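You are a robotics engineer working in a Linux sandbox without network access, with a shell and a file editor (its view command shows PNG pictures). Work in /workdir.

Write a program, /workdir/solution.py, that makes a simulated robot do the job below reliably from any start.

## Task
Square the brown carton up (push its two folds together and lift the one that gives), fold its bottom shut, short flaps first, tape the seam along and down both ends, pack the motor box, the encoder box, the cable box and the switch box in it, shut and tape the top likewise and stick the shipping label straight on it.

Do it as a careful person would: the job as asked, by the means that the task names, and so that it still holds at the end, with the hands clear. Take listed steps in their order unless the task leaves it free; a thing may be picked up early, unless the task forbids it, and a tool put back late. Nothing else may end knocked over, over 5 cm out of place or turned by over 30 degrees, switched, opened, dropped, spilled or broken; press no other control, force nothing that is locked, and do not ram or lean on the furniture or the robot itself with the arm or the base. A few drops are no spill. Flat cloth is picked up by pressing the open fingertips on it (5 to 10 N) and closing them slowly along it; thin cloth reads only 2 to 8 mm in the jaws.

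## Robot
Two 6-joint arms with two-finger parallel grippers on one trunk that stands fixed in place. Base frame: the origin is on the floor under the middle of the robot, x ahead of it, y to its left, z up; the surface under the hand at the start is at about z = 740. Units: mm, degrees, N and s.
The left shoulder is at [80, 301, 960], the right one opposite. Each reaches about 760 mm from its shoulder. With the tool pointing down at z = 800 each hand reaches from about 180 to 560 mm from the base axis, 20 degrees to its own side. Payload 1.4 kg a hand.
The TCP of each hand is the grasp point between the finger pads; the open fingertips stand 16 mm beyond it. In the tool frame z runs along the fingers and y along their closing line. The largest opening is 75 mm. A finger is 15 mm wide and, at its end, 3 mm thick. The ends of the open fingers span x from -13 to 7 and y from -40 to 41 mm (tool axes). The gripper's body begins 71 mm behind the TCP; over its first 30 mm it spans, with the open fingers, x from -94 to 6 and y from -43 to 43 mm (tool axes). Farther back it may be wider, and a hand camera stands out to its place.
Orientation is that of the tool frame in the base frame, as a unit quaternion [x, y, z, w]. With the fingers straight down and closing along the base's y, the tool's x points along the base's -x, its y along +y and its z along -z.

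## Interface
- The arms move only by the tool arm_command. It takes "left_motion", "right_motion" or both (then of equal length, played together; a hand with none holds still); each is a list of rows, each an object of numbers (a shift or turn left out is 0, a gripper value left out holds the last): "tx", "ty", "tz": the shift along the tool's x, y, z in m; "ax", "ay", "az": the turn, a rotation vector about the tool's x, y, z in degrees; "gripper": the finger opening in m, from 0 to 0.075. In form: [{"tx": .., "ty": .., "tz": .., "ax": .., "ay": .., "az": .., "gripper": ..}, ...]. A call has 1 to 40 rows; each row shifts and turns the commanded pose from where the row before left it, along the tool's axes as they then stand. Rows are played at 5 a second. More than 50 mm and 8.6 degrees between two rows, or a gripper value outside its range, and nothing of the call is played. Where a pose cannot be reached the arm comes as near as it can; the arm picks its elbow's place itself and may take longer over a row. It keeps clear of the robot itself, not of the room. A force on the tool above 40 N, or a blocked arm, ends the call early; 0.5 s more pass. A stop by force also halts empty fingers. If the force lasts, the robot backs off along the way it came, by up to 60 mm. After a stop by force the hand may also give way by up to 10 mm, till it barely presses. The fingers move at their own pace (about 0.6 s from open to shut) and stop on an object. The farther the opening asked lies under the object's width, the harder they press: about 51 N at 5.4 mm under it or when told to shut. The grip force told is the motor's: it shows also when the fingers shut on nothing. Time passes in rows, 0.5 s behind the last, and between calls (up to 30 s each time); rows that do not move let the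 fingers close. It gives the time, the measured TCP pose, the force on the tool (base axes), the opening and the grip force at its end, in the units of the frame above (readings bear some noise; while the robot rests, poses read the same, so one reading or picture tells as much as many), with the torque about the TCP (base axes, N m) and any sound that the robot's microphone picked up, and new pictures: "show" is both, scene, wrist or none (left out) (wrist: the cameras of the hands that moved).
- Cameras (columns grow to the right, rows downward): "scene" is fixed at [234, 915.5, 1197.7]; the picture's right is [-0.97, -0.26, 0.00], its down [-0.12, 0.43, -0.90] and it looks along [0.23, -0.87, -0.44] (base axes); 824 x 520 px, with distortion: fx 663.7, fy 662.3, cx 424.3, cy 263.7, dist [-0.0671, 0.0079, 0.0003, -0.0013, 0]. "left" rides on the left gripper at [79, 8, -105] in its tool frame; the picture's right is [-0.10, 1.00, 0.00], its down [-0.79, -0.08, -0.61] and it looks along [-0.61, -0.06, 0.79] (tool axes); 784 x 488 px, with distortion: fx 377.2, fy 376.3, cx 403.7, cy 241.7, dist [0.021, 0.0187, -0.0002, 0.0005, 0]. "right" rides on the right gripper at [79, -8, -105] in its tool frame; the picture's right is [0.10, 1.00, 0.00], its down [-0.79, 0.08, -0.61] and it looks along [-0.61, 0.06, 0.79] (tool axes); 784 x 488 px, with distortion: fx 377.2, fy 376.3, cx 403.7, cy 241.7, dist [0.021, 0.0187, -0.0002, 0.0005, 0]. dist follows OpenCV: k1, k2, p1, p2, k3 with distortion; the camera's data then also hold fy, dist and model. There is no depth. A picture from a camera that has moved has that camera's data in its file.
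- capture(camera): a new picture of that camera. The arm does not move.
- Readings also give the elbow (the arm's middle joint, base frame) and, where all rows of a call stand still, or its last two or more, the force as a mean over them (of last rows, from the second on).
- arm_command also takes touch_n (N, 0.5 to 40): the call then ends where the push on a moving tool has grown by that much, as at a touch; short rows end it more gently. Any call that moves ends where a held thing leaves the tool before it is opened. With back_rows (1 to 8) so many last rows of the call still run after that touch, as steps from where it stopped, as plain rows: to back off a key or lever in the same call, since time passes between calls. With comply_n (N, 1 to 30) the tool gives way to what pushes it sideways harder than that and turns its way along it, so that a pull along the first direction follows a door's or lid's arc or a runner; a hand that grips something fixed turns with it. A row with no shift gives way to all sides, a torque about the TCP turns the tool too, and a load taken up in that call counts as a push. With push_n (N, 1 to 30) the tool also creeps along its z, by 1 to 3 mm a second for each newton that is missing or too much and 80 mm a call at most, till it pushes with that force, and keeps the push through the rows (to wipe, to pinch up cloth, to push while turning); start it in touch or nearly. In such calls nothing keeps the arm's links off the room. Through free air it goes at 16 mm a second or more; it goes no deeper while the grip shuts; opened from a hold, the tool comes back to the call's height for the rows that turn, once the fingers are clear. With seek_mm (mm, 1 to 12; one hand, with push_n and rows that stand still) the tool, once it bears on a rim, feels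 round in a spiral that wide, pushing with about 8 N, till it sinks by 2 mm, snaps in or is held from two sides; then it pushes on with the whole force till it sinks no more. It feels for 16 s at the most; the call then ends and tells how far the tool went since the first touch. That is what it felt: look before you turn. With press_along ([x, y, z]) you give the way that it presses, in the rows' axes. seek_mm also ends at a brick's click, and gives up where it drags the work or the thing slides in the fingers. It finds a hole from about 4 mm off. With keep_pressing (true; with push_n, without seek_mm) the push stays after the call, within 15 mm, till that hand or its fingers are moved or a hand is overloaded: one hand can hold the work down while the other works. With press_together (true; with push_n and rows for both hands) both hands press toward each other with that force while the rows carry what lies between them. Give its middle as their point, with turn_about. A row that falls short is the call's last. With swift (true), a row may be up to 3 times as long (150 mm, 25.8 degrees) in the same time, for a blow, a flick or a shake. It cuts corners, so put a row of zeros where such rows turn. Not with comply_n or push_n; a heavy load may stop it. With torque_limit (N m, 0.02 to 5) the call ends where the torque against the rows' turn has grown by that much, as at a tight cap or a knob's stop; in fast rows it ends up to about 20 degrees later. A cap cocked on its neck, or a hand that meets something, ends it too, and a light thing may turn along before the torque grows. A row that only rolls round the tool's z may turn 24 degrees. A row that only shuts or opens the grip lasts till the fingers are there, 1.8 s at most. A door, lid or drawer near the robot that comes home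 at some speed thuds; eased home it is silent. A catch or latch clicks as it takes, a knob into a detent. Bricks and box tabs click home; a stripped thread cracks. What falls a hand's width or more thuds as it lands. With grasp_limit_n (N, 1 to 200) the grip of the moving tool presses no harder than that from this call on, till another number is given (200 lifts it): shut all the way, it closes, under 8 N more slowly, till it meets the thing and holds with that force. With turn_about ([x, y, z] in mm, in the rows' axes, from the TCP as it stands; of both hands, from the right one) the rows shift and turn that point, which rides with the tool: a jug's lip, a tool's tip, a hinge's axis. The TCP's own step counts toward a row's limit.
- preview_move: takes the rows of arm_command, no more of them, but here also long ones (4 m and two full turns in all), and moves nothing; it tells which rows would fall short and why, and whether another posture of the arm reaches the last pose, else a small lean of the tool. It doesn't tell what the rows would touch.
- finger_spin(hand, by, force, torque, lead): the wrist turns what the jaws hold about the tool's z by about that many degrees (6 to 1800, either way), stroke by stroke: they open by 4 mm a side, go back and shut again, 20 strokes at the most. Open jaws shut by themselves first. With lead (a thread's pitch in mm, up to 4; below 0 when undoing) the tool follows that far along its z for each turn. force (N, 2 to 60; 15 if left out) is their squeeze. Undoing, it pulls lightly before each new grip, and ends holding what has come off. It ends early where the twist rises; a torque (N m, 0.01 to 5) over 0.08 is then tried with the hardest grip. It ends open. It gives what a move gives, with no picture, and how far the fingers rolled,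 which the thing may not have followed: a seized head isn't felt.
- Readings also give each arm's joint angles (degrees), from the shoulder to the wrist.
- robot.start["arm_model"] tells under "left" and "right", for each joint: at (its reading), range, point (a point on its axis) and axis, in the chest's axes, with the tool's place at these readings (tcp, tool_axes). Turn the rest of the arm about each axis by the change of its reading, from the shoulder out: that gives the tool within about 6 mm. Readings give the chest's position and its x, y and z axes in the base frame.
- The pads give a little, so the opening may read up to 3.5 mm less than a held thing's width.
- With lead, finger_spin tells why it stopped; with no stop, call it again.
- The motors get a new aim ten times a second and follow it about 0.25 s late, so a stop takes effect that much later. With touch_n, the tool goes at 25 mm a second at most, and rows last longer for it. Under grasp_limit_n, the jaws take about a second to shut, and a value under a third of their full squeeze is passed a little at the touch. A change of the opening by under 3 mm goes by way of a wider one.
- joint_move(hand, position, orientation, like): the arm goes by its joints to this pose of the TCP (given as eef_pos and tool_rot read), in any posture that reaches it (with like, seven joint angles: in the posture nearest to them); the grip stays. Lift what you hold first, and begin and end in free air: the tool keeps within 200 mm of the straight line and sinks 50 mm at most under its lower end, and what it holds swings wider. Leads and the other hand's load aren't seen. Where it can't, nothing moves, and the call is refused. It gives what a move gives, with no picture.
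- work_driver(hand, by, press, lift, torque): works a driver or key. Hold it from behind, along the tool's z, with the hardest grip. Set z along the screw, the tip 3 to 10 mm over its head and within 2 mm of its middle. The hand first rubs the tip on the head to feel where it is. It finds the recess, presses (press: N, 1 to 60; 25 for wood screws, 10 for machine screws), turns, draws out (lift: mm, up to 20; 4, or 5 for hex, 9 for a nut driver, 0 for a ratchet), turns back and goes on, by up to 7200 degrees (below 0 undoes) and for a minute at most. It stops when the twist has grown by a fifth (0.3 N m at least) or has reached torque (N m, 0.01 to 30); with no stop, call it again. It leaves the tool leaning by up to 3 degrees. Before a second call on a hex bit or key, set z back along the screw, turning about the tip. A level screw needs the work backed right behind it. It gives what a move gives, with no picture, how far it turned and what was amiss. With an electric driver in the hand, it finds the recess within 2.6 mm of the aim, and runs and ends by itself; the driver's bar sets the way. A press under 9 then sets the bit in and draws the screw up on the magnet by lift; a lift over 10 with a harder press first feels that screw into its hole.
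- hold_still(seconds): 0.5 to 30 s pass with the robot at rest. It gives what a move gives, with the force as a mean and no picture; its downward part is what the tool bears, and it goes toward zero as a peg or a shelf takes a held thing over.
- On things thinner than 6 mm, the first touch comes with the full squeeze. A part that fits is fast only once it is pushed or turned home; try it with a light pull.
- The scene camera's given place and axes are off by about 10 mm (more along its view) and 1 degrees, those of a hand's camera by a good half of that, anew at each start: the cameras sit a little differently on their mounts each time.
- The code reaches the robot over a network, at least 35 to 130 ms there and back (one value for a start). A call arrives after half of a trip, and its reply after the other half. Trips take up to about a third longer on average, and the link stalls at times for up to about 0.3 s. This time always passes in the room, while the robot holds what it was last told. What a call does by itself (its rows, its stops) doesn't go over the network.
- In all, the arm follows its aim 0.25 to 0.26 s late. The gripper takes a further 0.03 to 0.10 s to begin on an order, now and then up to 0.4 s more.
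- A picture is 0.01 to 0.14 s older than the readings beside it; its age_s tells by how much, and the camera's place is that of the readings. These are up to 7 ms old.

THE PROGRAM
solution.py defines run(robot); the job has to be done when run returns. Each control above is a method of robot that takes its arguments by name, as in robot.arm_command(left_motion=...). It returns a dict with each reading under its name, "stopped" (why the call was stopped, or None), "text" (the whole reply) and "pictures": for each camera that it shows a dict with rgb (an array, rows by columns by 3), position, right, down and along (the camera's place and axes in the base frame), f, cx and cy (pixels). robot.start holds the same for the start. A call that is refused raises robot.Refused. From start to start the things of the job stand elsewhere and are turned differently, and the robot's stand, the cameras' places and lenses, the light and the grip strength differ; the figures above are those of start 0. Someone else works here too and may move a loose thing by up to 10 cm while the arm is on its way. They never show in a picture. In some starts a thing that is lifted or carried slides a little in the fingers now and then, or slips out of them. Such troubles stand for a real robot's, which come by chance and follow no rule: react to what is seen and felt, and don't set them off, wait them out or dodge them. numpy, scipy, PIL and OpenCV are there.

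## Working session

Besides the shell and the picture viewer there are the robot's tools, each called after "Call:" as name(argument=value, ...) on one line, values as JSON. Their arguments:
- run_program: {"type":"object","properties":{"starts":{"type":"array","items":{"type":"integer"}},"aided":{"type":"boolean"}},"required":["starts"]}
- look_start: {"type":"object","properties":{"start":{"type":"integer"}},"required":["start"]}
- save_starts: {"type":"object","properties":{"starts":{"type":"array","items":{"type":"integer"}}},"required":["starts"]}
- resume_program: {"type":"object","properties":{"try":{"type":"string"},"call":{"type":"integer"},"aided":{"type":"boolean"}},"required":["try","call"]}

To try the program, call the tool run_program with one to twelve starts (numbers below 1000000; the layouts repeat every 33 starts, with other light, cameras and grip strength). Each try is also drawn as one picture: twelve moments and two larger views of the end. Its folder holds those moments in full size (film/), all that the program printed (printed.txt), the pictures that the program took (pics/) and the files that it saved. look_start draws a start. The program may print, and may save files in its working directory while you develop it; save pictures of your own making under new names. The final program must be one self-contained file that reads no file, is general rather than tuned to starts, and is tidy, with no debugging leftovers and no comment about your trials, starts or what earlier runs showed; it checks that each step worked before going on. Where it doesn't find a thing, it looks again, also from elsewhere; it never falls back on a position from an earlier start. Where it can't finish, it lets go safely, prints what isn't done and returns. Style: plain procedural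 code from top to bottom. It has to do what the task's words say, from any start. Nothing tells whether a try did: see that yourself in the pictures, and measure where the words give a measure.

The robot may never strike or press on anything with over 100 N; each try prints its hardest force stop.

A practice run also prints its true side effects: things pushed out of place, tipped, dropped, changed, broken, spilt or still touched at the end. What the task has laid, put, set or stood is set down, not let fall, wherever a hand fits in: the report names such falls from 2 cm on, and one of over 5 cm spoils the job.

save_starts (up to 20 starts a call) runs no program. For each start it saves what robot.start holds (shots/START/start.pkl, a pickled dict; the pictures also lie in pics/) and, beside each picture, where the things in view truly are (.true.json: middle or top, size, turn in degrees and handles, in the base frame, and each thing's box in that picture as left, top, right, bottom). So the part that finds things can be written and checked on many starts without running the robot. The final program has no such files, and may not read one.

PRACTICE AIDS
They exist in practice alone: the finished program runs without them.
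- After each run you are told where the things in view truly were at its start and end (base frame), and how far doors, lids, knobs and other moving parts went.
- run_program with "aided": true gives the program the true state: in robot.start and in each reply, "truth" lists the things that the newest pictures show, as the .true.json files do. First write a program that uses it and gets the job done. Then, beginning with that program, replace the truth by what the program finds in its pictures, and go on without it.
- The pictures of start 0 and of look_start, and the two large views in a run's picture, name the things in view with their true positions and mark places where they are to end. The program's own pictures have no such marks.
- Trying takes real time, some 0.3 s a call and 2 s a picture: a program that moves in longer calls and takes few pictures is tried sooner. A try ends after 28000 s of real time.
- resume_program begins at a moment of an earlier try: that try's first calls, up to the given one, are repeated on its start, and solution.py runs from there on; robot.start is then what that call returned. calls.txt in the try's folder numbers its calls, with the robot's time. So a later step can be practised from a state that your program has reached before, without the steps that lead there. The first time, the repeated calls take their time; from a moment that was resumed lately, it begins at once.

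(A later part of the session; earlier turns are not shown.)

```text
truly, at the end (base frame, mm): brown carton middle [495.0, 23.0, 792.0], turned -92.0 degrees; shipping label middle [362.0, 29.0, 845.0], turned -1.0 degrees; red tape gun middle [384.0, -360.0, 769.0], turned 10.0 degrees; tennis ball middle [360.0, 500.0, 777.0], turned -90.0 degrees; brown carton left top flap middle [412.0, 102.0, 839.0], turned to 90.6 degrees (shut 90.0, open 0.0); brown carton left wall middle [412.0, 145.0, 792.0], turned to 87.8 degrees (shut 90.0, open 0.0); white dish middle [360.0, 500.0, 751.0], turned -90.0 degrees; brown carton right wall middle [404.0, -99.0, 792.0], turned to 87.8 degrees (shut 90.0, open 0.0); brown carton right top flap middle [404.0, -56.0, 839.0], turned to 89.9 degrees (shut 90.0, open 0.0); brown carton back top flap middle [364.0, 21.0, 843.0], turned to 90.1 degrees (shut 90.0, open 0.0); brown carton left bottom flap middle [412.0, 102.0, 745.0], turned to 89.7 degrees (shut 90.0, open 0.0); brown carton back wall middle [321.0, 23.0, 792.0], turned to 92.2 degrees (shut 90.0, open 0.0); brown carton front top flap middle [451.0, 25.0, 843.0], turned to 90.1 degrees (shut 90.0, open 0.0); brown carton back bottom flap middle [364.0, 21.0, 742.0], turned to 90.0 degrees (shut 90.0, open 0.0)
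truly, parts that move: brown carton back bottom flap turns from 90 (shut) to 0 (open) degrees: 0 at the start, 0 to 90.4 on the way, 90 at the end; brown carton front bottom flap turns from 90 (shut) to 0 (open) degrees: 0 at the start, 0 to 90.4 on the way, 90 at the end; brown carton back wall turns from 90 (shut) to 0 (open) degrees: 178 at the start, 45 to 178 on the way, 92.2 at the end; brown carton left bottom flap turns from 90 (shut) to 0 (open) degrees: 0 at the start, 0 to 155.3 on the way, 89.7 at the end; brown carton left wall turns from 90 (shut) to 0 (open) degrees: 2 at the start, 2 to 135 on the way, 87.8 at the end; brown carton back top flap turns from 90 (shut) to 0 (open) degrees: 0 at the start, -1.7 to 90.4 on the way, 90.1 at the end; brown carton front top flap turns from 90 (shut) to 0 (open) degrees: 0 at the start, -1.5 to 90.3 on the way, 90.1 at the end; brown carton left top flap turns from 90 (shut) to 0 (open) degrees: 0 at the start, 0 to 152.5 on the way, 90.6 at the end
The carton is packed, taped and labelled.

start 41: the program ran to its end; ended at 913 s after 501 calls; force stops 0; side effects: none; picture: runs/107_start41/film.png
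truly, at the start (base frame, mm): brown carton middle [430.0, 55.0, 742.0], turned -90.0 degrees; motor box middle [316.0, 315.0, 760.0], turned 42.0 degrees; brown carton inside top [385.0, 55.0, 828.0], turned -90.0 degrees; encoder box middle [464.0, 268.0, 757.0], turned 156.0 degrees; cable box middle [639.0, 77.0, 754.0], turned -105.0 degrees; switch box middle [702.0, 307.0, 755.0], turned 177.0 degrees; shipping label middle [625.0, -385.0, 815.0], turned -90.0 degrees; brown carton back bottom flap middle [336.0, -115.0, 752.0], turned to 0.0 degrees (shut 90.0, open 0.0); brown carton back wall middle [430.0, -115.0, 752.0], turned to 178.0 degrees (shut 90.0, open 0.0); brown carton front bottom flap middle [336.0, 55.0, 742.0], turned to 0.0 degrees (shut 90.0, open 0.0); brown carton left bottom flap middle [340.0, 90.0, 749.0], turned to 0.0 degrees (shut 90.0, open 0.0); brown carton back top flap middle [524.0, -115.0, 752.0], turned to 0.0 degrees (shut 90.0, open 0.0); brown carton left wall middle [430.0, 90.0, 749.0], turned to 2.0 degrees (shut 90.0, open 0.0); tennis ball middle [360.0, 450.0, 777.0], turned -90.0 degrees; brown carton front top flap middle [524.0, 55.0, 742.0], turned to 0.0 degrees (shut 90.0, open 0.0); brown carton left top flap middle [520.0, 90.0, 749.0], turned to 0.0 degrees (shut 90.0, open 0.0)
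truly, at the end (base frame, mm): brown carton middle [490.0, 22.0, 792.0], turned -92.0 degrees; shipping label middle [362.0, 21.0, 845.0], turned -2.0 degrees; tennis ball middle [360.0, 450.0, 777.0], turned -90.0 degrees; red tape gun middle [389.0, -408.0, 769.0], turned 10.0 degrees; brown carton left top flap middle [407.0, 101.0, 838.0], turned to 91.9 degrees (shut 90.0, open 0.0); white dish middle [360.0, 450.0, 751.0], turned -90.0 degrees; brown carton left wall middle [408.0, 144.0, 792.0], turned to 87.8 degrees (shut 90.0, open 0.0); brown carton right wall middle [398.0, -100.0, 792.0], turned to 87.8 degrees (shut 90.0, open 0.0); brown carton right top flap middle [398.0, -57.0, 839.0], turned to 89.9 degrees (shut 90.0, open 0.0); brown carton back top flap middle [359.0, 21.0, 843.0], turned to 90.1 degrees (shut 90.0, open 0.0); brown carton left bottom flap middle [408.0, 101.0, 745.0], turned to 89.7 degrees (shut 90.0, open 0.0); brown carton back wall middle [316.0, 22.0, 792.0], turned to 92.2 degrees (shut 90.0, open 0.0); brown carton front top flap middle [447.0, 23.0, 843.0], turned to 90.1 degrees (shut 90.0, open 0.0)
truly, parts that move: brown carton back bottom flap turns from 90 (shut) to 0 (open) degrees: 0 at the start, 0 to 90.4 on the way, 90 at the end; brown carton back wall turns from 90 (shut) to 0 (open) degrees: 178 at the start, 45 to 178 on the way, 92.2 at the end; brown carton front bottom flap turns from 90 (shut) to 0 (open) degrees: 0 at the start, 0 to 90.4 on the way, 90 at the end; brown carton left bottom flap turns from 90 (shut) to 0 (open) degrees: 0 at the start, 0 to 155.7 on the way, 89.7 at the end; brown carton back top flap turns from 90 (shut) to 0 (open) degrees: 0 at the start, -1.5 to 90.6 on the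 way, 90.1 at the end; brown carton left wall turns from 90 (shut) to 0 (open) degrees: 2 at the start, 2 to 135 on the way, 87.8 at the end; brown carton front top flap turns from 90 (shut) to 0 (open) degrees: 0 at the start, -0.8 to 90.3 on the way, 90.1 at the end; brown carton left top flap turns from 90 (shut) to 0 (open) degrees: 0 at the start, 0 to 154.5 on the way, 91.9 at the end
The carton is packed, taped and labelled.

start 47: the program ran to its end; ended at 789 s after 438 calls; force stops 0; side effects: none; picture: runs/107_start47/film.png
truly, at the start (base frame, mm): brown carton middle [462.0, 21.0, 742.0], turned -102.0 degrees; motor box middle [308.0, 253.0, 760.0], turned 48.0 degrees; brown carton inside top [419.0, 30.0, 828.0], turned -102.0 degrees; encoder box middle [468.0, 280.0, 757.0], turned -88.0 degrees; cable box middle [578.0, 389.0, 754.0], turned 76.0 degrees; switch box middle [552.0, 245.0, 755.0], turned 76.0 degrees; shipping label middle [700.0, -355.0, 815.0], turned -90.0 degrees; brown carton back bottom flap middle [335.0, -126.0, 752.0], turned to 0.0 degrees (shut 90.0, open 0.0); brown carton right bottom flap middle [332.0, -162.0, 745.0], turned to -0.0 degrees (shut 90.0, open 0.0); brown carton left bottom flap middle [381.0, 73.0, 749.0], turned to 0.0 degrees (shut 90.0, open 0.0); brown carton front bottom flap middle [370.0, 40.0, 742.0], turned to 0.0 degrees (shut 90.0, open 0.0); brown carton back wall middle [427.0, -146.0, 752.0], turned to 178.0 degrees (shut 90.0, open 0.0); brown carton left wall middle [469.0, 55.0, 749.0], turned to 2.0 degrees (shut 90.0, open 0.0); tennis ball middle [347.0, 439.0, 777.0], turned -95.0 degrees; white dish middle [347.0, 439.0, 751.0], turned -95.0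 degrees; brown carton left top flap middle [557.0, 36.0, 749.0], turned to 0.0 degrees (shut 90.0, open 0.0)
truly, at the end (base frame, mm): brown carton middle [334.0, -68.0, 876.0], turned -34.0 degrees; motor box middle [322.0, 297.0, 760.0], turned 60.0 degrees; encoder box middle [449.0, 348.0, 757.0], turned 60.0 degrees; cable box middle [578.0, 389.0, 754.0], turned 76.0 degrees; switch box middle [552.0, 245.0, 755.0], turned 76.0 degrees; shipping label middle [700.0, -355.0, 821.0], turned -90.0 degrees; tennis ball middle [347.0, 439.0, 777.0], turned -95.0 degrees; brown carton left wall middle [284.0, 70.0, 876.0], turned to 87.7 degrees (shut 90.0, open 0.0); brown carton left bottom flap middle [319.0, 44.0, 921.0], turned to 92.8 degrees (shut 90.0, open 0.0); brown carton front bottom flap middle [354.0, -39.0, 953.0], turned to 53.7 degrees (shut 90.0, open 0.0); white dish middle [347.0, 439.0, 751.0], turned -95.0 degrees; brown carton back bottom flap middle [417.0, 44.0, 953.0], turned to 53.4 degrees (shut 90.0, open 0.0); brown carton back wall middle [436.0, 72.0, 876.0], turned to 92.3 degrees (shut 90.0, open 0.0); red tape gun middle [560.0, -396.0, 804.0], turned 172.0 degrees; brown carton right bottom flap middle [452.0, -40.0, 921.0], turned to 92.6 degrees (shut 90.0, open 0.0); brown carton left top flap middle [284.0, 70.0, 787.0], turned to -0.0 degrees (shut 90.0, open 0.0)
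truly, parts that move: brown carton back bottom flap turns from 90 (shut) to 0 (open) degrees: 0 at the start, -0.7 to 90.4 on the way, 53.4 at the end; brown carton right bottom flap turns from 90 (shut) to 0 (open) degrees: -0 at the start, -0 to 155.5 on the way, 92.6 at the end; brown carton left bottom flap turns from 90 (shut) to 0 (open) degrees: 0 at the start, 0 to 155.9 on the way, 92.8 at the end; brown carton front bottom flap turns from 90 (shut) to 0 (open) degrees: 0 at the start, -0.8 to 90.8 on the way, 53.7 at the end; brown carton back wall turns from 90 (shut) to 0 (open) degrees: 178 at the start, 45 to 178 on the way, 92.3 at the end; brown carton left wall turns from 90 (shut) to 0 (open) degrees: 2 at the start, 2 to 135 on the way, 87.7 at the end; brown carton left top flap turns from 90 (shut) to 0 (open) degrees: 0 at the start, 0 to 0 on the way, -0 at the end; brown carton back top flap turns from 90 (shut) to 0 (open) degrees: 0 at the start, 0 to 10.2 on the way, 1.1 at the end
Trouble: a move was stopped: stopped in row 1 (right hand): the held thing left the tool; the commanded pose is now the measured one.
Trouble: a move was stopped: stopped in row 5 (right hand): the arm was blocked; the commanded pose is now the measured one.
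Trouble: a move was stopped: stopped in row 11 (right hand): the arm was blocked; the commanded pose is now the measured one.
Trouble: a move was stopped: stopped in row 4 (right hand): the arm was blocked; the commanded pose is now the measured one.
Trouble: the tape gun is nowhere to be seen.
Trouble: the tape gun is nowhere to be seen.
Not done: shutting and taping the bottom; sliding the carton back; turning it on its side; turning it upright; packing the motor box; packing the encoder box; packing the cable box; packing the switch box; folding the short top flaps; shutting and taping the top; putting the tape gun back; sliding the carton back; taking the label; laying it on the carton; pressing it down; clearing the hands.

start 52: the program ran to its end; ended at 870 s after 472 calls; force stops 0; side effects: none; picture: runs/107_start52/film.png
truly, at the start (base frame, mm): brown carton middle [358.0, 5.0, 742.0], turned -90.0 degrees; motor box middle [221.0, 200.0, 760.0], turned -45.0 degrees; brown carton inside top [313.0, 5.0, 828.0], turned -90.0 degrees; encoder box middle [467.0, 249.0, 757.0], turned 100.0 degrees; cable box middle [523.0, 363.0, 754.0], turned -163.0 degrees; switch box middle [254.0, 326.0, 755.0], turned -60.0 degrees; shipping label middle [628.0, -349.0, 815.0], turned -78.0 degrees; brown carton front bottom flap middle [264.0, 5.0, 742.0], turned to 0.0 degrees (shut 90.0, open 0.0); brown carton left bottom flap middle [268.0, 41.0, 749.0], turned to 0.0 degrees (shut 90.0, open 0.0); brown carton left wall middle [358.0, 40.0, 749.0], turned to 2.0 degrees (shut 90.0, open 0.0); brown carton back bottom flap middle [264.0, -164.0, 752.0], turned to 0.0 degrees (shut 90.0, open 0.0); brown carton back wall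 middle [357.0, -165.0, 752.0], turned to 178.0 degrees (shut 90.0, open 0.0); brown carton right bottom flap middle [267.0, -200.0, 745.0], turned to -0.0 degrees (shut 90.0, open 0.0); brown carton right wall middle [357.0, -200.0, 745.0], turned to 2.0 degrees (shut 90.0, open 0.0); brown carton front top flap middle [452.0, 5.0, 742.0], turned to 0.0 degrees (shut 90.0, open 0.0); brown carton left top flap middle [448.0, 40.0, 749.0], turned to 0.0 degrees (shut 90.0, open 0.0)
truly, at the end (base frame, mm): brown carton middle [482.0, 22.0, 792.0], turned -92.0 degrees; shipping label middle [352.0, 23.0, 845.0], turned -4.0 degrees; red tape gun middle [358.0, -362.0, 769.0], turned 1.0 degrees; tennis ball middle [293.0, 484.0, 777.0], turned -115.0 degrees; brown carton left top flap middle [400.0, 101.0, 839.0], turned to 90.8 degrees (shut 90.0, open 0.0); brown carton left wall middle [400.0, 144.0, 792.0], turned to 87.9 degrees (shut 90.0, open 0.0); white dish middle [293.0, 484.0, 751.0], turned -115.0 degrees; brown carton right wall middle [390.0, -99.0, 792.0], turned to 87.9 degrees (shut 90.0, open 0.0); brown carton right top flap middle [390.0, -56.0, 839.0], turned to 89.9 degrees (shut 90.0, open 0.0); brown carton back top flap middle [351.0, 21.0, 843.0], turned to 90.1 degrees (shut 90.0, open 0.0); brown carton front top flap middle [439.0, 24.0, 843.0], turned to 90.2 degrees (shut 90.0, open 0.0); brown carton back wall middle [308.0, 23.0, 792.0], turned to 92.1 degrees (shut 90.0, open 0.0); brown carton right bottom flap middle [390.0, -56.0, 745.0], turned to 89.7 degrees (shut 90.0, open 0.0); brown carton back bottom flap middle [351.0, 21.0, 742.0], turned to 90.0 degrees (shut 90.0, open 0.0)
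truly, parts that move: brown carton front bottom flap turns from 90 (shut) to 0 (open) degrees: 0 at the start, 0 to 90.4 on the way, 90 at the end; brown carton left bottom flap turns from 90 (shut) to 0 (open) degrees: 0 at the start, 0 to 154 on the way, 89.7 at the end; brown carton left wall turns from 90 (shut) to 0 (open) degrees: 2 at the start, 2 to 135 on the way, 87.9 at the end; brown carton back bottom flap turns from 90 (shut) to 0 (open) degrees: 0 at the start, 0 to 90.4 on the way, 90 at the end; brown carton back wall turns from 90 (shut) to 0 (open) degrees: 178 at the start, 45 to 178 on the way, 92.1 at the end; brown carton right bottom flap turns from 90 (shut) to 0 (open) degrees: -0 at the start, -0 to 154.8 on the way, 89.7 at the end; brown carton right wall turns from 90 (shut) to 0 (open) degrees: 2 at the start, 2 to 135 on the way, 87.9 at the end; brown carton front top flap turns from 90 (shut) to 0 (open) degrees: 0 at the start, -1.4 to 90.3 on the way, 90.2 at the end
Trouble: a move was stopped: stopped in row 16 (left hand): the arm was blocked; the commanded pose is now the measured one.
The carton is packed, taped and labelled.

start 56: the program ran to its end; ended at 880 s after 514 calls; force stops 3, the hardest at 46 N; side effects: none; picture: runs/107_start56/film.png
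truly, at the start (base frame, mm): brown carton middle [462.0, -75.0, 742.0], turned -129.0 degrees; motor box middle [296.0, 283.0, 760.0], turned -160.0 degrees; brown carton inside top [427.0, -47.0, 828.0], turned -129.0 degrees; encoder box middle [436.0, 169.0, 757.0], turned 157.0 degrees; cable box middle [413.0, 280.0, 754.0], turned 124.0 degrees; switch box middle [576.0, 335.0, 755.0], turned -81.0 degrees; shipping label middle [659.0, -389.0, 815.0], turned -107.0 degrees; brown carton back bottom flap middle [282.0, -147.0, 752.0], turned to 0.0 degrees (shut 90.0, open 0.0); brown carton right bottom flap middle [263.0, -177.0, 745.0], turned to -0.0 degrees (shut 90.0, open 0.0); brown carton back wall middle [354.0, -207.0, 752.0], turned to 178.0 degrees (shut 90.0, open 0.0); brown carton front bottom flap middle [389.0, -16.0, 742.0], turned to 0.0 degrees (shut 90.0, open 0.0); brown carton back top flap middle [427.0, -266.0, 752.0], turned to 0.0 degrees (shut 90.0, open 0.0); brown carton left bottom flap middle [415.0, 9.0, 749.0], turned to 0.0 degrees (shut 90.0, open 0.0); brown carton left wall middle [484.0, -48.0, 749.0], turned to 2.0 degrees (shut 90.0, open 0.0); brown carton front top flap middle [535.0, -135.0, 742.0], turned to 0.0 degrees (shut 90.0, open 0.0); tennis ball middle [398.0, 454.0, 777.0], turned -81.0 degrees
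truly, at the end (base frame, mm): brown carton middle [366.0, 24.0, 742.0], turned -90.0 degrees; motor box middle [299.0, 278.0, 760.0], turned 122.0 degrees; brown carton inside top [322.0, 24.0, 828.0], turned -90.0 degrees; encoder box middle [526.0, 422.0, 757.0], turned -179.0 degrees; cable box middle [276.0, 398.0, 754.0], turned 91.0 degrees; switch box middle [576.0, 335.0, 755.0], turned -81.0 degrees; shipping label middle [659.0, -389.0, 815.0], turned -107.0 degrees; brown carton left wall middle [367.0, 143.0, 829.0], turned to 87.7 degrees (shut 90.0, open 0.0); brown carton left bottom flap middle [320.0, 100.0, 827.0], turned to 89.9 degrees (shut 90.0, open 0.0); tennis ball middle [398.0, 454.0, 777.0], turned -81.0 degrees; white dish middle [398.0, 454.0, 751.0], turned -81.0 degrees; brown carton left top flap middle [457.0, 141.0, 829.0], turned to 1.4 degrees (shut 90.0, open 0.0); brown carton front bottom flap middle [316.0, 24.0, 785.0], turned to 90.1 degrees (shut 90.0, open 0.0); brown carton back bottom flap middle [316.0, 18.0, 872.0], turned to 90.0 degrees (shut 90.0, open 0.0); brown carton back wall middle [366.0, 18.0, 915.0], turned to 92.3 degrees (shut 90.0, open 0.0); brown carton right wall middle [366.0, -101.0, 829.0], turned to 87.7 degrees (shut 90.0, open 0.0)
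truly, parts that move: brown carton back bottom flap turns from 90 (shut) to 0 (open) degrees: 0 at the start, -0.3 to 90.4 on the way, 90 at the end; brown carton right bottom flap turns from 90 (shut) to 0 (open) degrees: -0 at the start, -0 to 157.8 on the way, 89.9 at the end; brown carton back wall turns from 90 (shut) to 0 (open) degrees: 178 at the start, 45 to 178 on the way, 92.3 at the end; brown carton front bottom flap turns from 90 (shut) to 0 (open) degrees: 0 at the start, -0.2 to 90.4 on the way, 90.1 at the end; brown carton back top flap turns from 90 (shut) to 0 (open) degrees: 0 at the start, -0.1 to 0.9 on the way, 0.8 at the end; brown carton left bottom flap turns from 90 (shut) to 0 (open) degrees: 0 at the start, 0 to 155.3 on the way, 89.9 at the end; brown carton left wall turns from 90 (shut) to 0 (open) degrees: 2 at the start, 2 to 135 on the way, 87.7 at the end; brown carton front top flap turns from 90 (shut) to 0 (open) degrees: 0 at the start, -0.2 to 1.9 on the way, 0.6 at the end
Trouble: a move was stopped: stopped in row 3 (left hand): the arm was blocked; the commanded pose is now the measured one.
Trouble: a move was stopped: stopped in row 10 (left hand): the force on the tool passed its limit at 44 N (the readings are from after the stop); the commanded pose is now the measured one.
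Trouble: a move was stopped: stopped in row 3 (left hand): the arm was blocked; the commanded pose is now the measured one.
Trouble: a move was stopped: stopped in row 11 (left hand): the force on the tool passed its limit at 46 N (the readings are from after the stop); the commanded pose is now the measured one.
Trouble: a move was stopped: stopped in row 3 (left hand): the arm was blocked; the commanded pose is now the measured one.
Trouble: a move was stopped: stopped in row 10 (left hand): the force on the tool passed its limit at 45 N (the readings are from after the stop); the commanded pose is now the measured one.
Not done: packing the motor box; packing the encoder box; packing the cable box; packing the switch box; folding the short top flaps; shutting and taping the top; putting the tape gun back; sliding the carton back; taking the label; laying it on the carton; pressing it down; clearing the hands.

start 59: the program ran to its end; ended at 885 s after 468 calls; force stops 0; side effects: none; picture: runs/107_start59/film.png
truly, at the start (base frame, mm): brown carton middle [368.0, 60.0, 742.0], turned -84.0 degrees; motor box middle [414.0, 311.0, 760.0], turned 4.0 degrees; brown carton inside top [324.0, 56.0, 828.0], turned -84.0 degrees; encoder box middle [575.0, 245.0, 757.0], turned -40.0 degrees; cable box middle [546.0, 373.0, 754.0], turned -56.0 degrees; switch box middle [695.0, 241.0, 755.0], turned -117.0 degrees; shipping label middle [677.0, -350.0, 815.0], turned -103.0 degrees; brown carton back bottom flap middle [292.0, -118.0, 752.0], turned to 0.0 degrees (shut 90.0, open 0.0); brown carton front bottom flap middle [275.0, 51.0, 742.0], turned to 0.0 degrees (shut 90.0, open 0.0); brown carton back wall middle [385.0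, -109.0, 752.0], turned to 178.0 degrees (shut 90.0, open 0.0); brown carton left bottom flap middle [275.0, 86.0, 749.0], turned to 0.0 degrees (shut 90.0, open 0.0); brown carton left wall middle [365.0, 95.0, 749.0], turned to 2.0 degrees (shut 90.0, open 0.0); brown carton back top flap middle [479.0, -100.0, 752.0], turned to 0.0 degrees (shut 90.0, open 0.0); brown carton front top flap middle [462.0, 69.0, 742.0], turned to 0.0 degrees (shut 90.0, open 0.0); brown carton left top flap middle [454.0, 104.0, 749.0], turned to 0.0 degrees (shut 90.0, open 0.0); tennis ball middle [475.0, 510.0, 777.0], turned -122.0 degrees
truly, at the end (base frame, mm): brown carton middle [492.0, 22.0, 792.0], turned -92.0 degrees; shipping label middle [365.0, 18.0, 845.0], turned -6.0 degrees; brown carton left top flap middle [409.0, 100.0, 838.0], turned to 91.4 degrees (shut 90.0, open 0.0); brown carton left wall middle [409.0, 144.0, 792.0], turned to 87.8 degrees (shut 90.0, open 0.0); red tape gun middle [447.0, -372.0, 769.0], turned 8.0 degrees; brown carton right wall middle [401.0, -100.0, 792.0], turned to 87.8 degrees (shut 90.0, open 0.0); brown carton right top flap middle [401.0, -57.0, 839.0], turned to 89.9 degrees (shut 90.0, open 0.0); tennis ball middle [475.0, 510.0, 777.0], turned -122.0 degrees; brown carton back top flap middle [361.0, 20.0, 843.0], turned to 90.1 degrees (shut 90.0, open 0.0); brown carton left bottom flap middle [409.0, 100.0, 746.0], turned to 89.8 degrees (shut 90.0, open 0.0); white dish middle [475.0, 510.0, 751.0], turned -122.0 degrees; brown carton back wall middle [318.0, 21.0, 792.0], turned to 92.2 degrees (shut 90.0, open 0.0); brown carton front top flap middle [449.0, 24.0, 843.0], turned to 90.1 degrees (shut 90.0, open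 0.0); brown carton back bottom flap middle [361.0, 20.0, 742.0], turned to 90.0 degrees (shut 90.0, open 0.0)
truly, parts that move: brown carton back bottom flap turns from 90 (shut) to 0 (open) degrees: 0 at the start, 0 to 90.4 on the way, 90 at the end; brown carton front bottom flap turns from 90 (shut) to 0 (open) degrees: 0 at the start, 0 to 90.4 on the way, 90 at the end; brown carton back wall turns from 90 (shut) to 0 (open) degrees: 178 at the start, 45 to 178 on the way, 92.2 at the end; brown carton left bottom flap turns from 90 (shut) to 0 (open) degrees: 0 at the start, 0 to 158.1 on the way, 89.8 at the end; brown carton left wall turns from 90 (shut) to 0 (open) degrees: 2 at the start, 2 to 135 on the way, 87.8 at the end; brown carton back top flap turns from 90 (shut) to 0 (open) degrees: 0 at the start, -1.5 to 90.5 on the way, 90.1 at the end; brown carton front top flap turns from 90 (shut) to 0 (open) degrees: 0 at the start, -1.1 to 90.3 on the way, 90.1 at the end; brown carton left top flap turns from 90 (shut) to 0 (open) degrees: 0 at the start, 0 to 153.6 on the way, 91.4 at the end
The carton is packed, taped and labelled.

start 61: the program ran to its end; ended at 924 s after 481 calls; force stops 0; side effects: none; picture: runs/107_start61/film.png
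truly, at the start (base frame, mm): brown carton middle [380.0, 5.0, 742.0], turned -90.0 degrees; motor box middle [474.0, 350.0, 760.0], turned -173.0 degrees; brown carton inside top [335.0, 5.0, 828.0], turned -90.0 degrees; encoder box middle [229.0, 172.0, 757.0], turned 161.0 degrees; cable box middle [588.0, 158.0, 754.0], turned 125.0 degrees; switch box middle [333.0, 211.0, 755.0], turned -59.0 degrees; shipping label middle [575.0, -435.0, 815.0], turned -90.0 degrees; brown carton back bottom flap middle [286.0, -165.0, 752.0], turned to 0.0 degrees (shut 90.0, open 0.0); brown carton back wall middle [380.0, -165.0, 752.0], turned to 178.0 degrees (shut 90.0, open 0.0); brown carton front bottom flap middle [286.0, 5.0, 742.0], turned to 0.0 degrees (shut 90.0, open 0.0); brown carton left bottom flap middle [290.0, 40.0, 749.0], turned to 0.0 degrees (shut 90.0, open 0.0); brown carton back top flap middle [474.0, -165.0, 752.0], turned to 0.0 degrees (shut 90.0, open 0.0); brown carton left wall middle [380.0, 40.0, 749.0], turned to 2.0 degrees (shut 90.0, open 0.0); brown carton front top flap middle [474.0, 5.0, 742.0], turned to 0.0 degrees (shut 90.0, open 0.0); brown carton left top flap middle [470.0, 40.0, 749.0], turned to 0.0 degrees (shut 90.0, open 0.0); tennis ball middle [310.0, 400.0, 777.0], turned -90.0 degrees
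truly, at the end (base frame, mm): brown carton middle [491.0, 24.0, 792.0], turned -92.0 degrees; shipping label middle [358.0, 24.0, 845.0], turned -3.0 degrees; tennis ball middle [310.0, 400.0, 777.0], turned -90.0 degrees; white dish middle [310.0, 400.0, 751.0], turned -90.0 degrees; red tape gun middle [343.0, -456.0, 769.0], turned 10.0 degrees; brown carton left top flap middle [409.0, 103.0, 838.0], turned to 91.4 degrees (shut 90.0, open 0.0); brown carton left wall middle [409.0, 146.0, 792.0], turned to 87.8 degrees (shut 90.0, open 0.0); brown carton right wall middle [400.0, -97.0, 792.0], turned to 87.8 degrees (shut 90.0, open 0.0); brown carton right top flap middle [400.0, -54.0, 839.0], turned to 89.9 degrees (shut 90.0, open 0.0); brown carton back top flap middle [361.0, 23.0, 843.0], turned to 90.1 degrees (shut 90.0, open 0.0); brown carton back wall middle [318.0, 25.0, 792.0], turned to 92.2 degrees (shut 90.0, open 0.0); brown carton front top flap middle [448.0, 26.0, 843.0], turned to 90.2 degrees (shut 90.0, open 0.0); label feeder middle [601.0, -435.0, 777.0], turned -90.0 degrees; brown carton back bottom flap middle [361.0, 23.0, 742.0], turned to 90.0 degrees (shut 90.0, open 0.0)
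truly, parts that move: brown carton back bottom flap turns from 90 (shut) to 0 (open) degrees: 0 at the start, 0 to 90.4 on the way, 90 at the end; brown carton back wall turns from 90 (shut) to 0 (open) degrees: 178 at the start, 45 to 178 on the way, 92.2 at the end; brown carton front bottom flap turns from 90 (shut) to 0 (open) degrees: 0 at the start, 0 to 90.4 on the way, 90 at the end; brown carton left bottom flap turns from 90 (shut) to 0 (open) degrees: 0 at the start, 0 to 155.4 on the way, 89.7 at the end; brown carton back top flap turns from 90 (shut) to 0 (open) degrees: 0 at the start, -1.5 to 90.5 on the way, 90.1 at the end; brown carton left wall turns from 90 (shut) to 0 (open) degrees: 2 at the start, 2 to 135 on the way, 87.8 at the end; brown carton front top flap turns from 90 (shut) to 0 (open) degrees: 0 at the start, -1.3 to 90.3 on the way, 90.2 at the end; brown carton left top flap turns from 90 (shut) to 0 (open) degrees: 0 at the start, 0 to 153.6 on the way, 91.4 at the end
The carton is packed, taped and labelled.

start 63: the program ran to its end; ended at 961 s after 492 calls; force stops 0; side effects: none; picture: runs/107_start63/film.png
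truly, at the start (base frame, mm): brown carton middle [481.0, 6.0, 742.0], turned -101.0 degrees; motor box middle [317.0, 227.0, 760.0], turned -75.0 degrees; brown carton inside top [438.0, 14.0, 828.0], turned -101.0 degrees; encoder box middle [667.0, 184.0, 757.0], turned -20.0 degrees; cable box middle [475.0, 273.0, 754.0], turned 162.0 degrees; switch box middle [616.0, 336.0, 755.0], turned -90.0 degrees; shipping label middle [704.0, -403.0, 815.0], turned -102.0 degrees; brown carton back bottom flap middle [358.0, -144.0, 752.0], turned to 0.0 degrees (shut 90.0, open 0.0); brown carton front bottom flap middle [389.0, 23.0, 742.0], turned to 0.0 degrees (shut 90.0, open 0.0); brown carton right bottom flap middle [355.0, -179.0, 745.0], turned to -0.0 degrees (shut 90.0, open 0.0); brown carton left bottom flap middle [400.0, 57.0, 749.0], turned to 0.0 degrees (shut 90.0, open 0.0); tennis ball middle [355.0, 440.0, 777.0], turned -124.0 degrees; brown carton back wall middle [450.0, -161.0, 752.0], turned to 178.0 degrees (shut 90.0, open 0.0); white dish middle [355.0, 440.0, 751.0], turned -124.0 degrees; brown carton right wall middle [443.0, -196.0, 745.0], turned to 2.0 degrees (shut 90.0, open 0.0); brown carton left wall middle [488.0, 40.0, 749.0], turned to 2.0 degrees (shut 90.0, open 0.0)
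truly, at the end (base frame, mm): brown carton middle [510.0, 21.0, 792.0], turned -93.0 degrees; shipping label middle [382.0, 19.0, 845.0], turned -3.0 degrees; tennis ball middle [355.0, 440.0, 777.0], turned -124.0 degrees; white dish middle [355.0, 440.0, 751.0], turned -124.0 degrees; brown carton left top flap middle [429.0, 100.0, 839.0], turned to 90.1 degrees (shut 90.0, open 0.0); brown carton left wall middle [429.0, 144.0, 792.0], turned to 87.8 degrees (shut 90.0, open 0.0); red tape gun middle [473.0, -407.0, 769.0], turned 31.0 degrees; brown carton right wall middle [417.0, -100.0, 792.0], turned to 87.8 degrees (shut 90.0, open 0.0); brown carton right top flap middle [418.0, -57.0, 839.0], turned to 89.9 degrees (shut 90.0, open 0.0); brown carton back top flap middle [380.0, 21.0, 843.0], turned to 90.0 degrees (shut 90.0, open 0.0); brown carton back wall middle [337.0, 23.0, 792.0], turned to 92.2 degrees (shut 90.0, open 0.0); brown carton left bottom flap middle [429.0, 100.0, 745.0], turned to 89.7 degrees (shut 90.0, open 0.0); brown carton front top flap middle [467.0, 23.0, 843.0], turned to 90.1 degrees (shut 90.0, open 0.0); brown carton back bottom flap middle [380.0, 21.0, 742.0], turned to 90.0 degrees (shut 90.0, open 0.0)
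truly, parts that move: brown carton back bottom flap turns from 90 (shut) to 0 (open) degrees: 0 at the start, -1.5 to 90.4 on the way, 90 at the end; brown carton front bottom flap turns from 90 (shut) to 0 (open) degrees: 0 at the start, -1.1 to 90.4 on the way, 90 at the end; brown carton right bottom flap turns from 90 (shut) to 0 (open) degrees: -0 at the start, -0 to 154.8 on the way, 89.7 at the end; brown carton left bottom flap turns from 90 (shut) to 0 (open) degrees: 0 at the start, 0 to 155.4 on the way, 89.7 at the end; brown carton back wall turns from 90 (shut) to 0 (open) degrees: 178 at the start, 45 to 178 on the way, 92.2 at the end; brown carton right wall turns from 90 (shut) to 0 (open) degrees: 2 at the start, 2 to 135 on the way, 87.8 at the end; brown carton left wall turns from 90 (shut) to 0 (open) degrees: 2 at the start, 2 to 135 on the way, 87.8 at the end; brown carton right top flap turns from 90 (shut) to 0 (open) degrees: -0 at the start, -1.5 to 105.6 on the way, 89.9 at the end
The carton is packed, taped and labelled.

start 64: the program ran to its end; ended at 866 s after 464 calls; force stops 0; side effects: none; picture: runs/107_start64/film.png
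truly, at the start (base frame, mm): brown carton middle [333.0, 46.0, 742.0], turned -85.0 degrees; motor box middle [309.0, 309.0, 760.0], turned -17.0 degrees; brown carton inside top [288.0, 42.0, 828.0], turned -85.0 degrees; encoder box middle [419.0, 354.0, 757.0], turned 113.0 degrees; cable box middle [485.0, 250.0, 754.0], turned 90.0 degrees; switch box middle [541.0, 119.0, 755.0], turned -48.0 degrees; shipping label middle [584.0, -428.0, 815.0], turned -58.0 degrees; brown carton back bottom flap middle [255.0, -132.0, 752.0], turned to 0.0 degrees (shut 90.0, open 0.0); brown carton front bottom flap middle [239.0, 37.0, 742.0], turned to 0.0 degrees (shut 90.0, open 0.0); tennis ball middle [299.0, 458.0, 777.0], turned -90.0 degrees; brown carton back wall middle [349.0, -123.0, 752.0], turned to 178.0 degrees (shut 90.0, open 0.0); brown carton left bottom flap middle [240.0, 73.0, 749.0], turned to 0.0 degrees (shut 90.0, open 0.0); brown carton left wall middle [329.0, 81.0, 749.0], turned to 2.0 degrees (shut 90.0, open 0.0); brown carton right bottom flap middle [263.0, -166.0, 745.0], turned to -0.0 degrees (shut 90.0, open 0.0); white dish middle [299.0, 458.0, 751.0], turned -90.0 degrees; brown carton right wall middle [352.0, -158.0, 745.0], turned to 2.0 degrees (shut 90.0, open 0.0)
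truly, at the end (base frame, mm): brown carton middle [492.0, 22.0, 792.0], turned -92.0 degrees; shipping label middle [364.0, 21.0, 845.0], turned -1.0 degrees; red tape gun middle [343.0, -394.0, 769.0], turned 13.0 degrees; tennis ball middle [299.0, 458.0, 777.0], turned -90.0 degrees; white dish middle [299.0, 458.0, 751.0], turned -90.0 degrees; brown carton left top flap middle [409.0, 101.0, 839.0], turned to 90.6 degrees (shut 90.0, open 0.0); brown carton left wall middle [409.0, 144.0, 792.0], turned to 87.9 degrees (shut 90.0, open 0.0); brown carton right wall middle [401.0, -99.0, 792.0], turned to 87.9 degrees (shut 90.0, open 0.0); brown carton right top flap middle [401.0, -56.0, 839.0], turned to 89.9 degrees (shut 90.0, open 0.0); brown carton back top flap middle [361.0, 21.0, 843.0], turned to 90.1 degrees (shut 90.0, open 0.0); brown carton left bottom flap middle [409.0, 101.0, 745.0], turned to 89.7 degrees (shut 90.0, open 0.0); brown carton back wall middle [318.0, 23.0, 792.0], turned to 92.1 degrees (shut 90.0, open 0.0); brown carton front top flap middle [449.0, 24.0, 843.0], turned to 90.1 degrees (shut 90.0, open 0.0); label feeder middle [606.0, -415.0, 777.0], turned -58.0 degrees; brown carton back bottom flap middle [361.0, 21.0, 742.0], turned to 90.0 degrees (shut 90.0, open 0.0)
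truly, parts that move: brown carton back bottom flap turns from 90 (shut) to 0 (open) degrees: 0 at the start, 0 to 90.4 on the way, 90 at the end; brown carton front bottom flap turns from 90 (shut) to 0 (open) degrees: 0 at the start, 0 to 90.4 on the way, 90 at the end; brown carton back wall turns from 90 (shut) to 0 (open) degrees: 178 at the start, 45 to 178 on the way, 92.1 at the end; brown carton left bottom flap turns from 90 (shut) to 0 (open) degrees: 0 at the start, 0 to 155.7 on the way, 89.7 at the end; brown carton left wall turns from 90 (shut) to 0 (open) degrees: 2 at the start, 2 to 135 on the way, 87.9 at the end; brown carton right bottom flap turns from 90 (shut) to 0 (open) degrees: -0 at the start, -0 to 155.6 on the way, 89.7 at the end; brown carton right wall turns from 90 (shut) to 0 (open) degrees: 2 at the start, 2 to 135 on the way, 87.9 at the end; brown carton right top flap turns from 90 (shut) to 0 (open) degrees: -0 at the start, -0 to 105.6 on the way, 89.9 at the end
The carton is packed, taped and labelled.

start 65: the program ran to its end; ended at 924 s after 487 calls; force stops 0; side effects: none; picture: runs/107_start65/film.png
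truly, at the start (base frame, mm): brown carton middle [430.0, 105.0, 742.0], turned -90.0 degrees; motor box middle [305.0, 281.0, 760.0], turned 22.0 degrees; brown carton inside top [385.0, 105.0, 828.0], turned -90.0 degrees; encoder box middle [636.0, 195.0, 757.0], turned 38.0 degrees; cable box middle [482.0, 326.0, 754.0], turned -70.0 degrees; switch box middle [610.0, 419.0, 755.0], turned -69.0 degrees; shipping label middle [625.0, -335.0, 815.0], turned -90.0 degrees; brown carton back bottom flap middle [336.0, -65.0, 752.0], turned to 0.0 degrees (shut 90.0, open 0.0); brown carton right bottom flap middle [340.0, -100.0, 745.0], turned to -0.0 degrees (shut 90.0, open 0.0); brown carton back wall middle [430.0, -65.0, 752.0], turned to 178.0 degrees (shut 90.0, open 0.0); brown carton front bottom flap middle [336.0, 105.0, 742.0], turned to 0.0 degrees (shut 90.0, open 0.0); brown carton left bottom flap middle [340.0, 140.0, 749.0], turned to 0.0 degrees (shut 90.0, open 0.0); brown carton right wall middle [430.0, -100.0, 745.0], turned to 2.0 degrees (shut 90.0, open 0.0); brown carton left wall middle [430.0, 140.0, 749.0], turned to 2.0 degrees (shut 90.0, open 0.0); brown carton back top flap middle [524.0, -65.0, 752.0], turned to 0.0 degrees (shut 90.0, open 0.0); brown carton right top flap middle [520.0, -100.0, 745.0], turned to -0.0 degrees (shut 90.0, open 0.0)
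truly, at the end (base frame, mm): brown carton middle [493.0, 23.0, 792.0], turned -92.0 degrees; shipping label middle [362.0, 20.0, 845.0], turned -3.0 degrees; red tape gun middle [389.0, -357.0, 769.0], turned 10.0 degrees; tennis ball middle [360.0, 500.0, 777.0], turned -90.0 degrees; brown carton left top flap middle [411.0, 101.0, 837.0], turned to 92.8 degrees (shut 90.0, open 0.0); brown carton left wall middle [410.0, 144.0, 792.0], turned to 87.8 degrees (shut 90.0, open 0.0); white dish middle [360.0, 500.0, 751.0], turned -90.0 degrees; brown carton right wall middle [402.0, -99.0, 792.0], turned to 87.8 degrees (shut 90.0, open 0.0); brown carton right top flap middle [402.0, -56.0, 839.0], turned to 89.9 degrees (shut 90.0, open 0.0); brown carton back top flap middle [363.0, 21.0, 843.0], turned to 90.1 degrees (shut 90.0, open 0.0); brown carton left bottom flap middle [411.0, 101.0, 745.0], turned to 89.7 degrees (shut 90.0, open 0.0); brown carton back wall middle [320.0, 22.0, 792.0], turned to 92.2 degrees (shut 90.0, open 0.0); brown carton front top flap middle [450.0, 24.0, 843.0], turned to 90.1 degrees (shut 90.0, open 0.0); brown carton right bottom flap middle [402.0, -56.0, 745.0], turned to 89.7 degrees (shut 90.0, open 0.0); brown carton back bottom flap middle [363.0, 21.0, 742.0], turned to 90.0 degrees (shut 90.0, open 0.0)
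truly, parts that move: brown carton back bottom flap turns from 90 (shut) to 0 (open) degrees: 0 at the start, 0 to 90.4 on the way, 90 at the end; brown carton right bottom flap turns from 90 (shut) to 0 (open) degrees: -0 at the start, -0 to 156.2 on the way, 89.7 at the end; brown carton back wall turns from 90 (shut) to 0 (open) degrees: 178 at the start, 45 to 178 on the way, 92.2 at the end; brown carton front bottom flap turns from 90 (shut) to 0 (open) degrees: 0 at the start, 0 to 90.4 on the way, 90 at the end; brown carton left bottom flap turns from 90 (shut) to 0 (open) degrees: 0 at the start, 0 to 154.9 on the way, 89.7 at the end; brown carton right wall turns from 90 (shut) to 0 (open) degrees: 2 at the start, 2 to 135 on the way, 87.8 at the end; brown carton left wall turns from 90 (shut) to 0 (open) degrees: 2 at the start, 2 to 135 on the way, 87.8 at the end; brown carton back top flap turns from 90 (shut) to 0 (open) degrees: 0 at the start, -1.9 to 90.6 on the way, 90.1 at the end
The carton is packed, taped and labelled.
```

```bash
cd /workdir; ls runs | tail -15; wc -l src/*.py
```

```text
104_start55
105_start4
106_start5
107_start33
107_start34
107_start37
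107_start41
107_start47
107_start52
107_start56
107_start59
107_start61
107_start63
107_start64
107_start65
   245 src/boxes.py
   299 src/carton.py
   134 src/dev.py
   271 src/find.py
   208 src/job.py
    81 src/label.py
   451 src/motion.py
   180 src/tape.py
   381 src/vision.py
  2250 total
```

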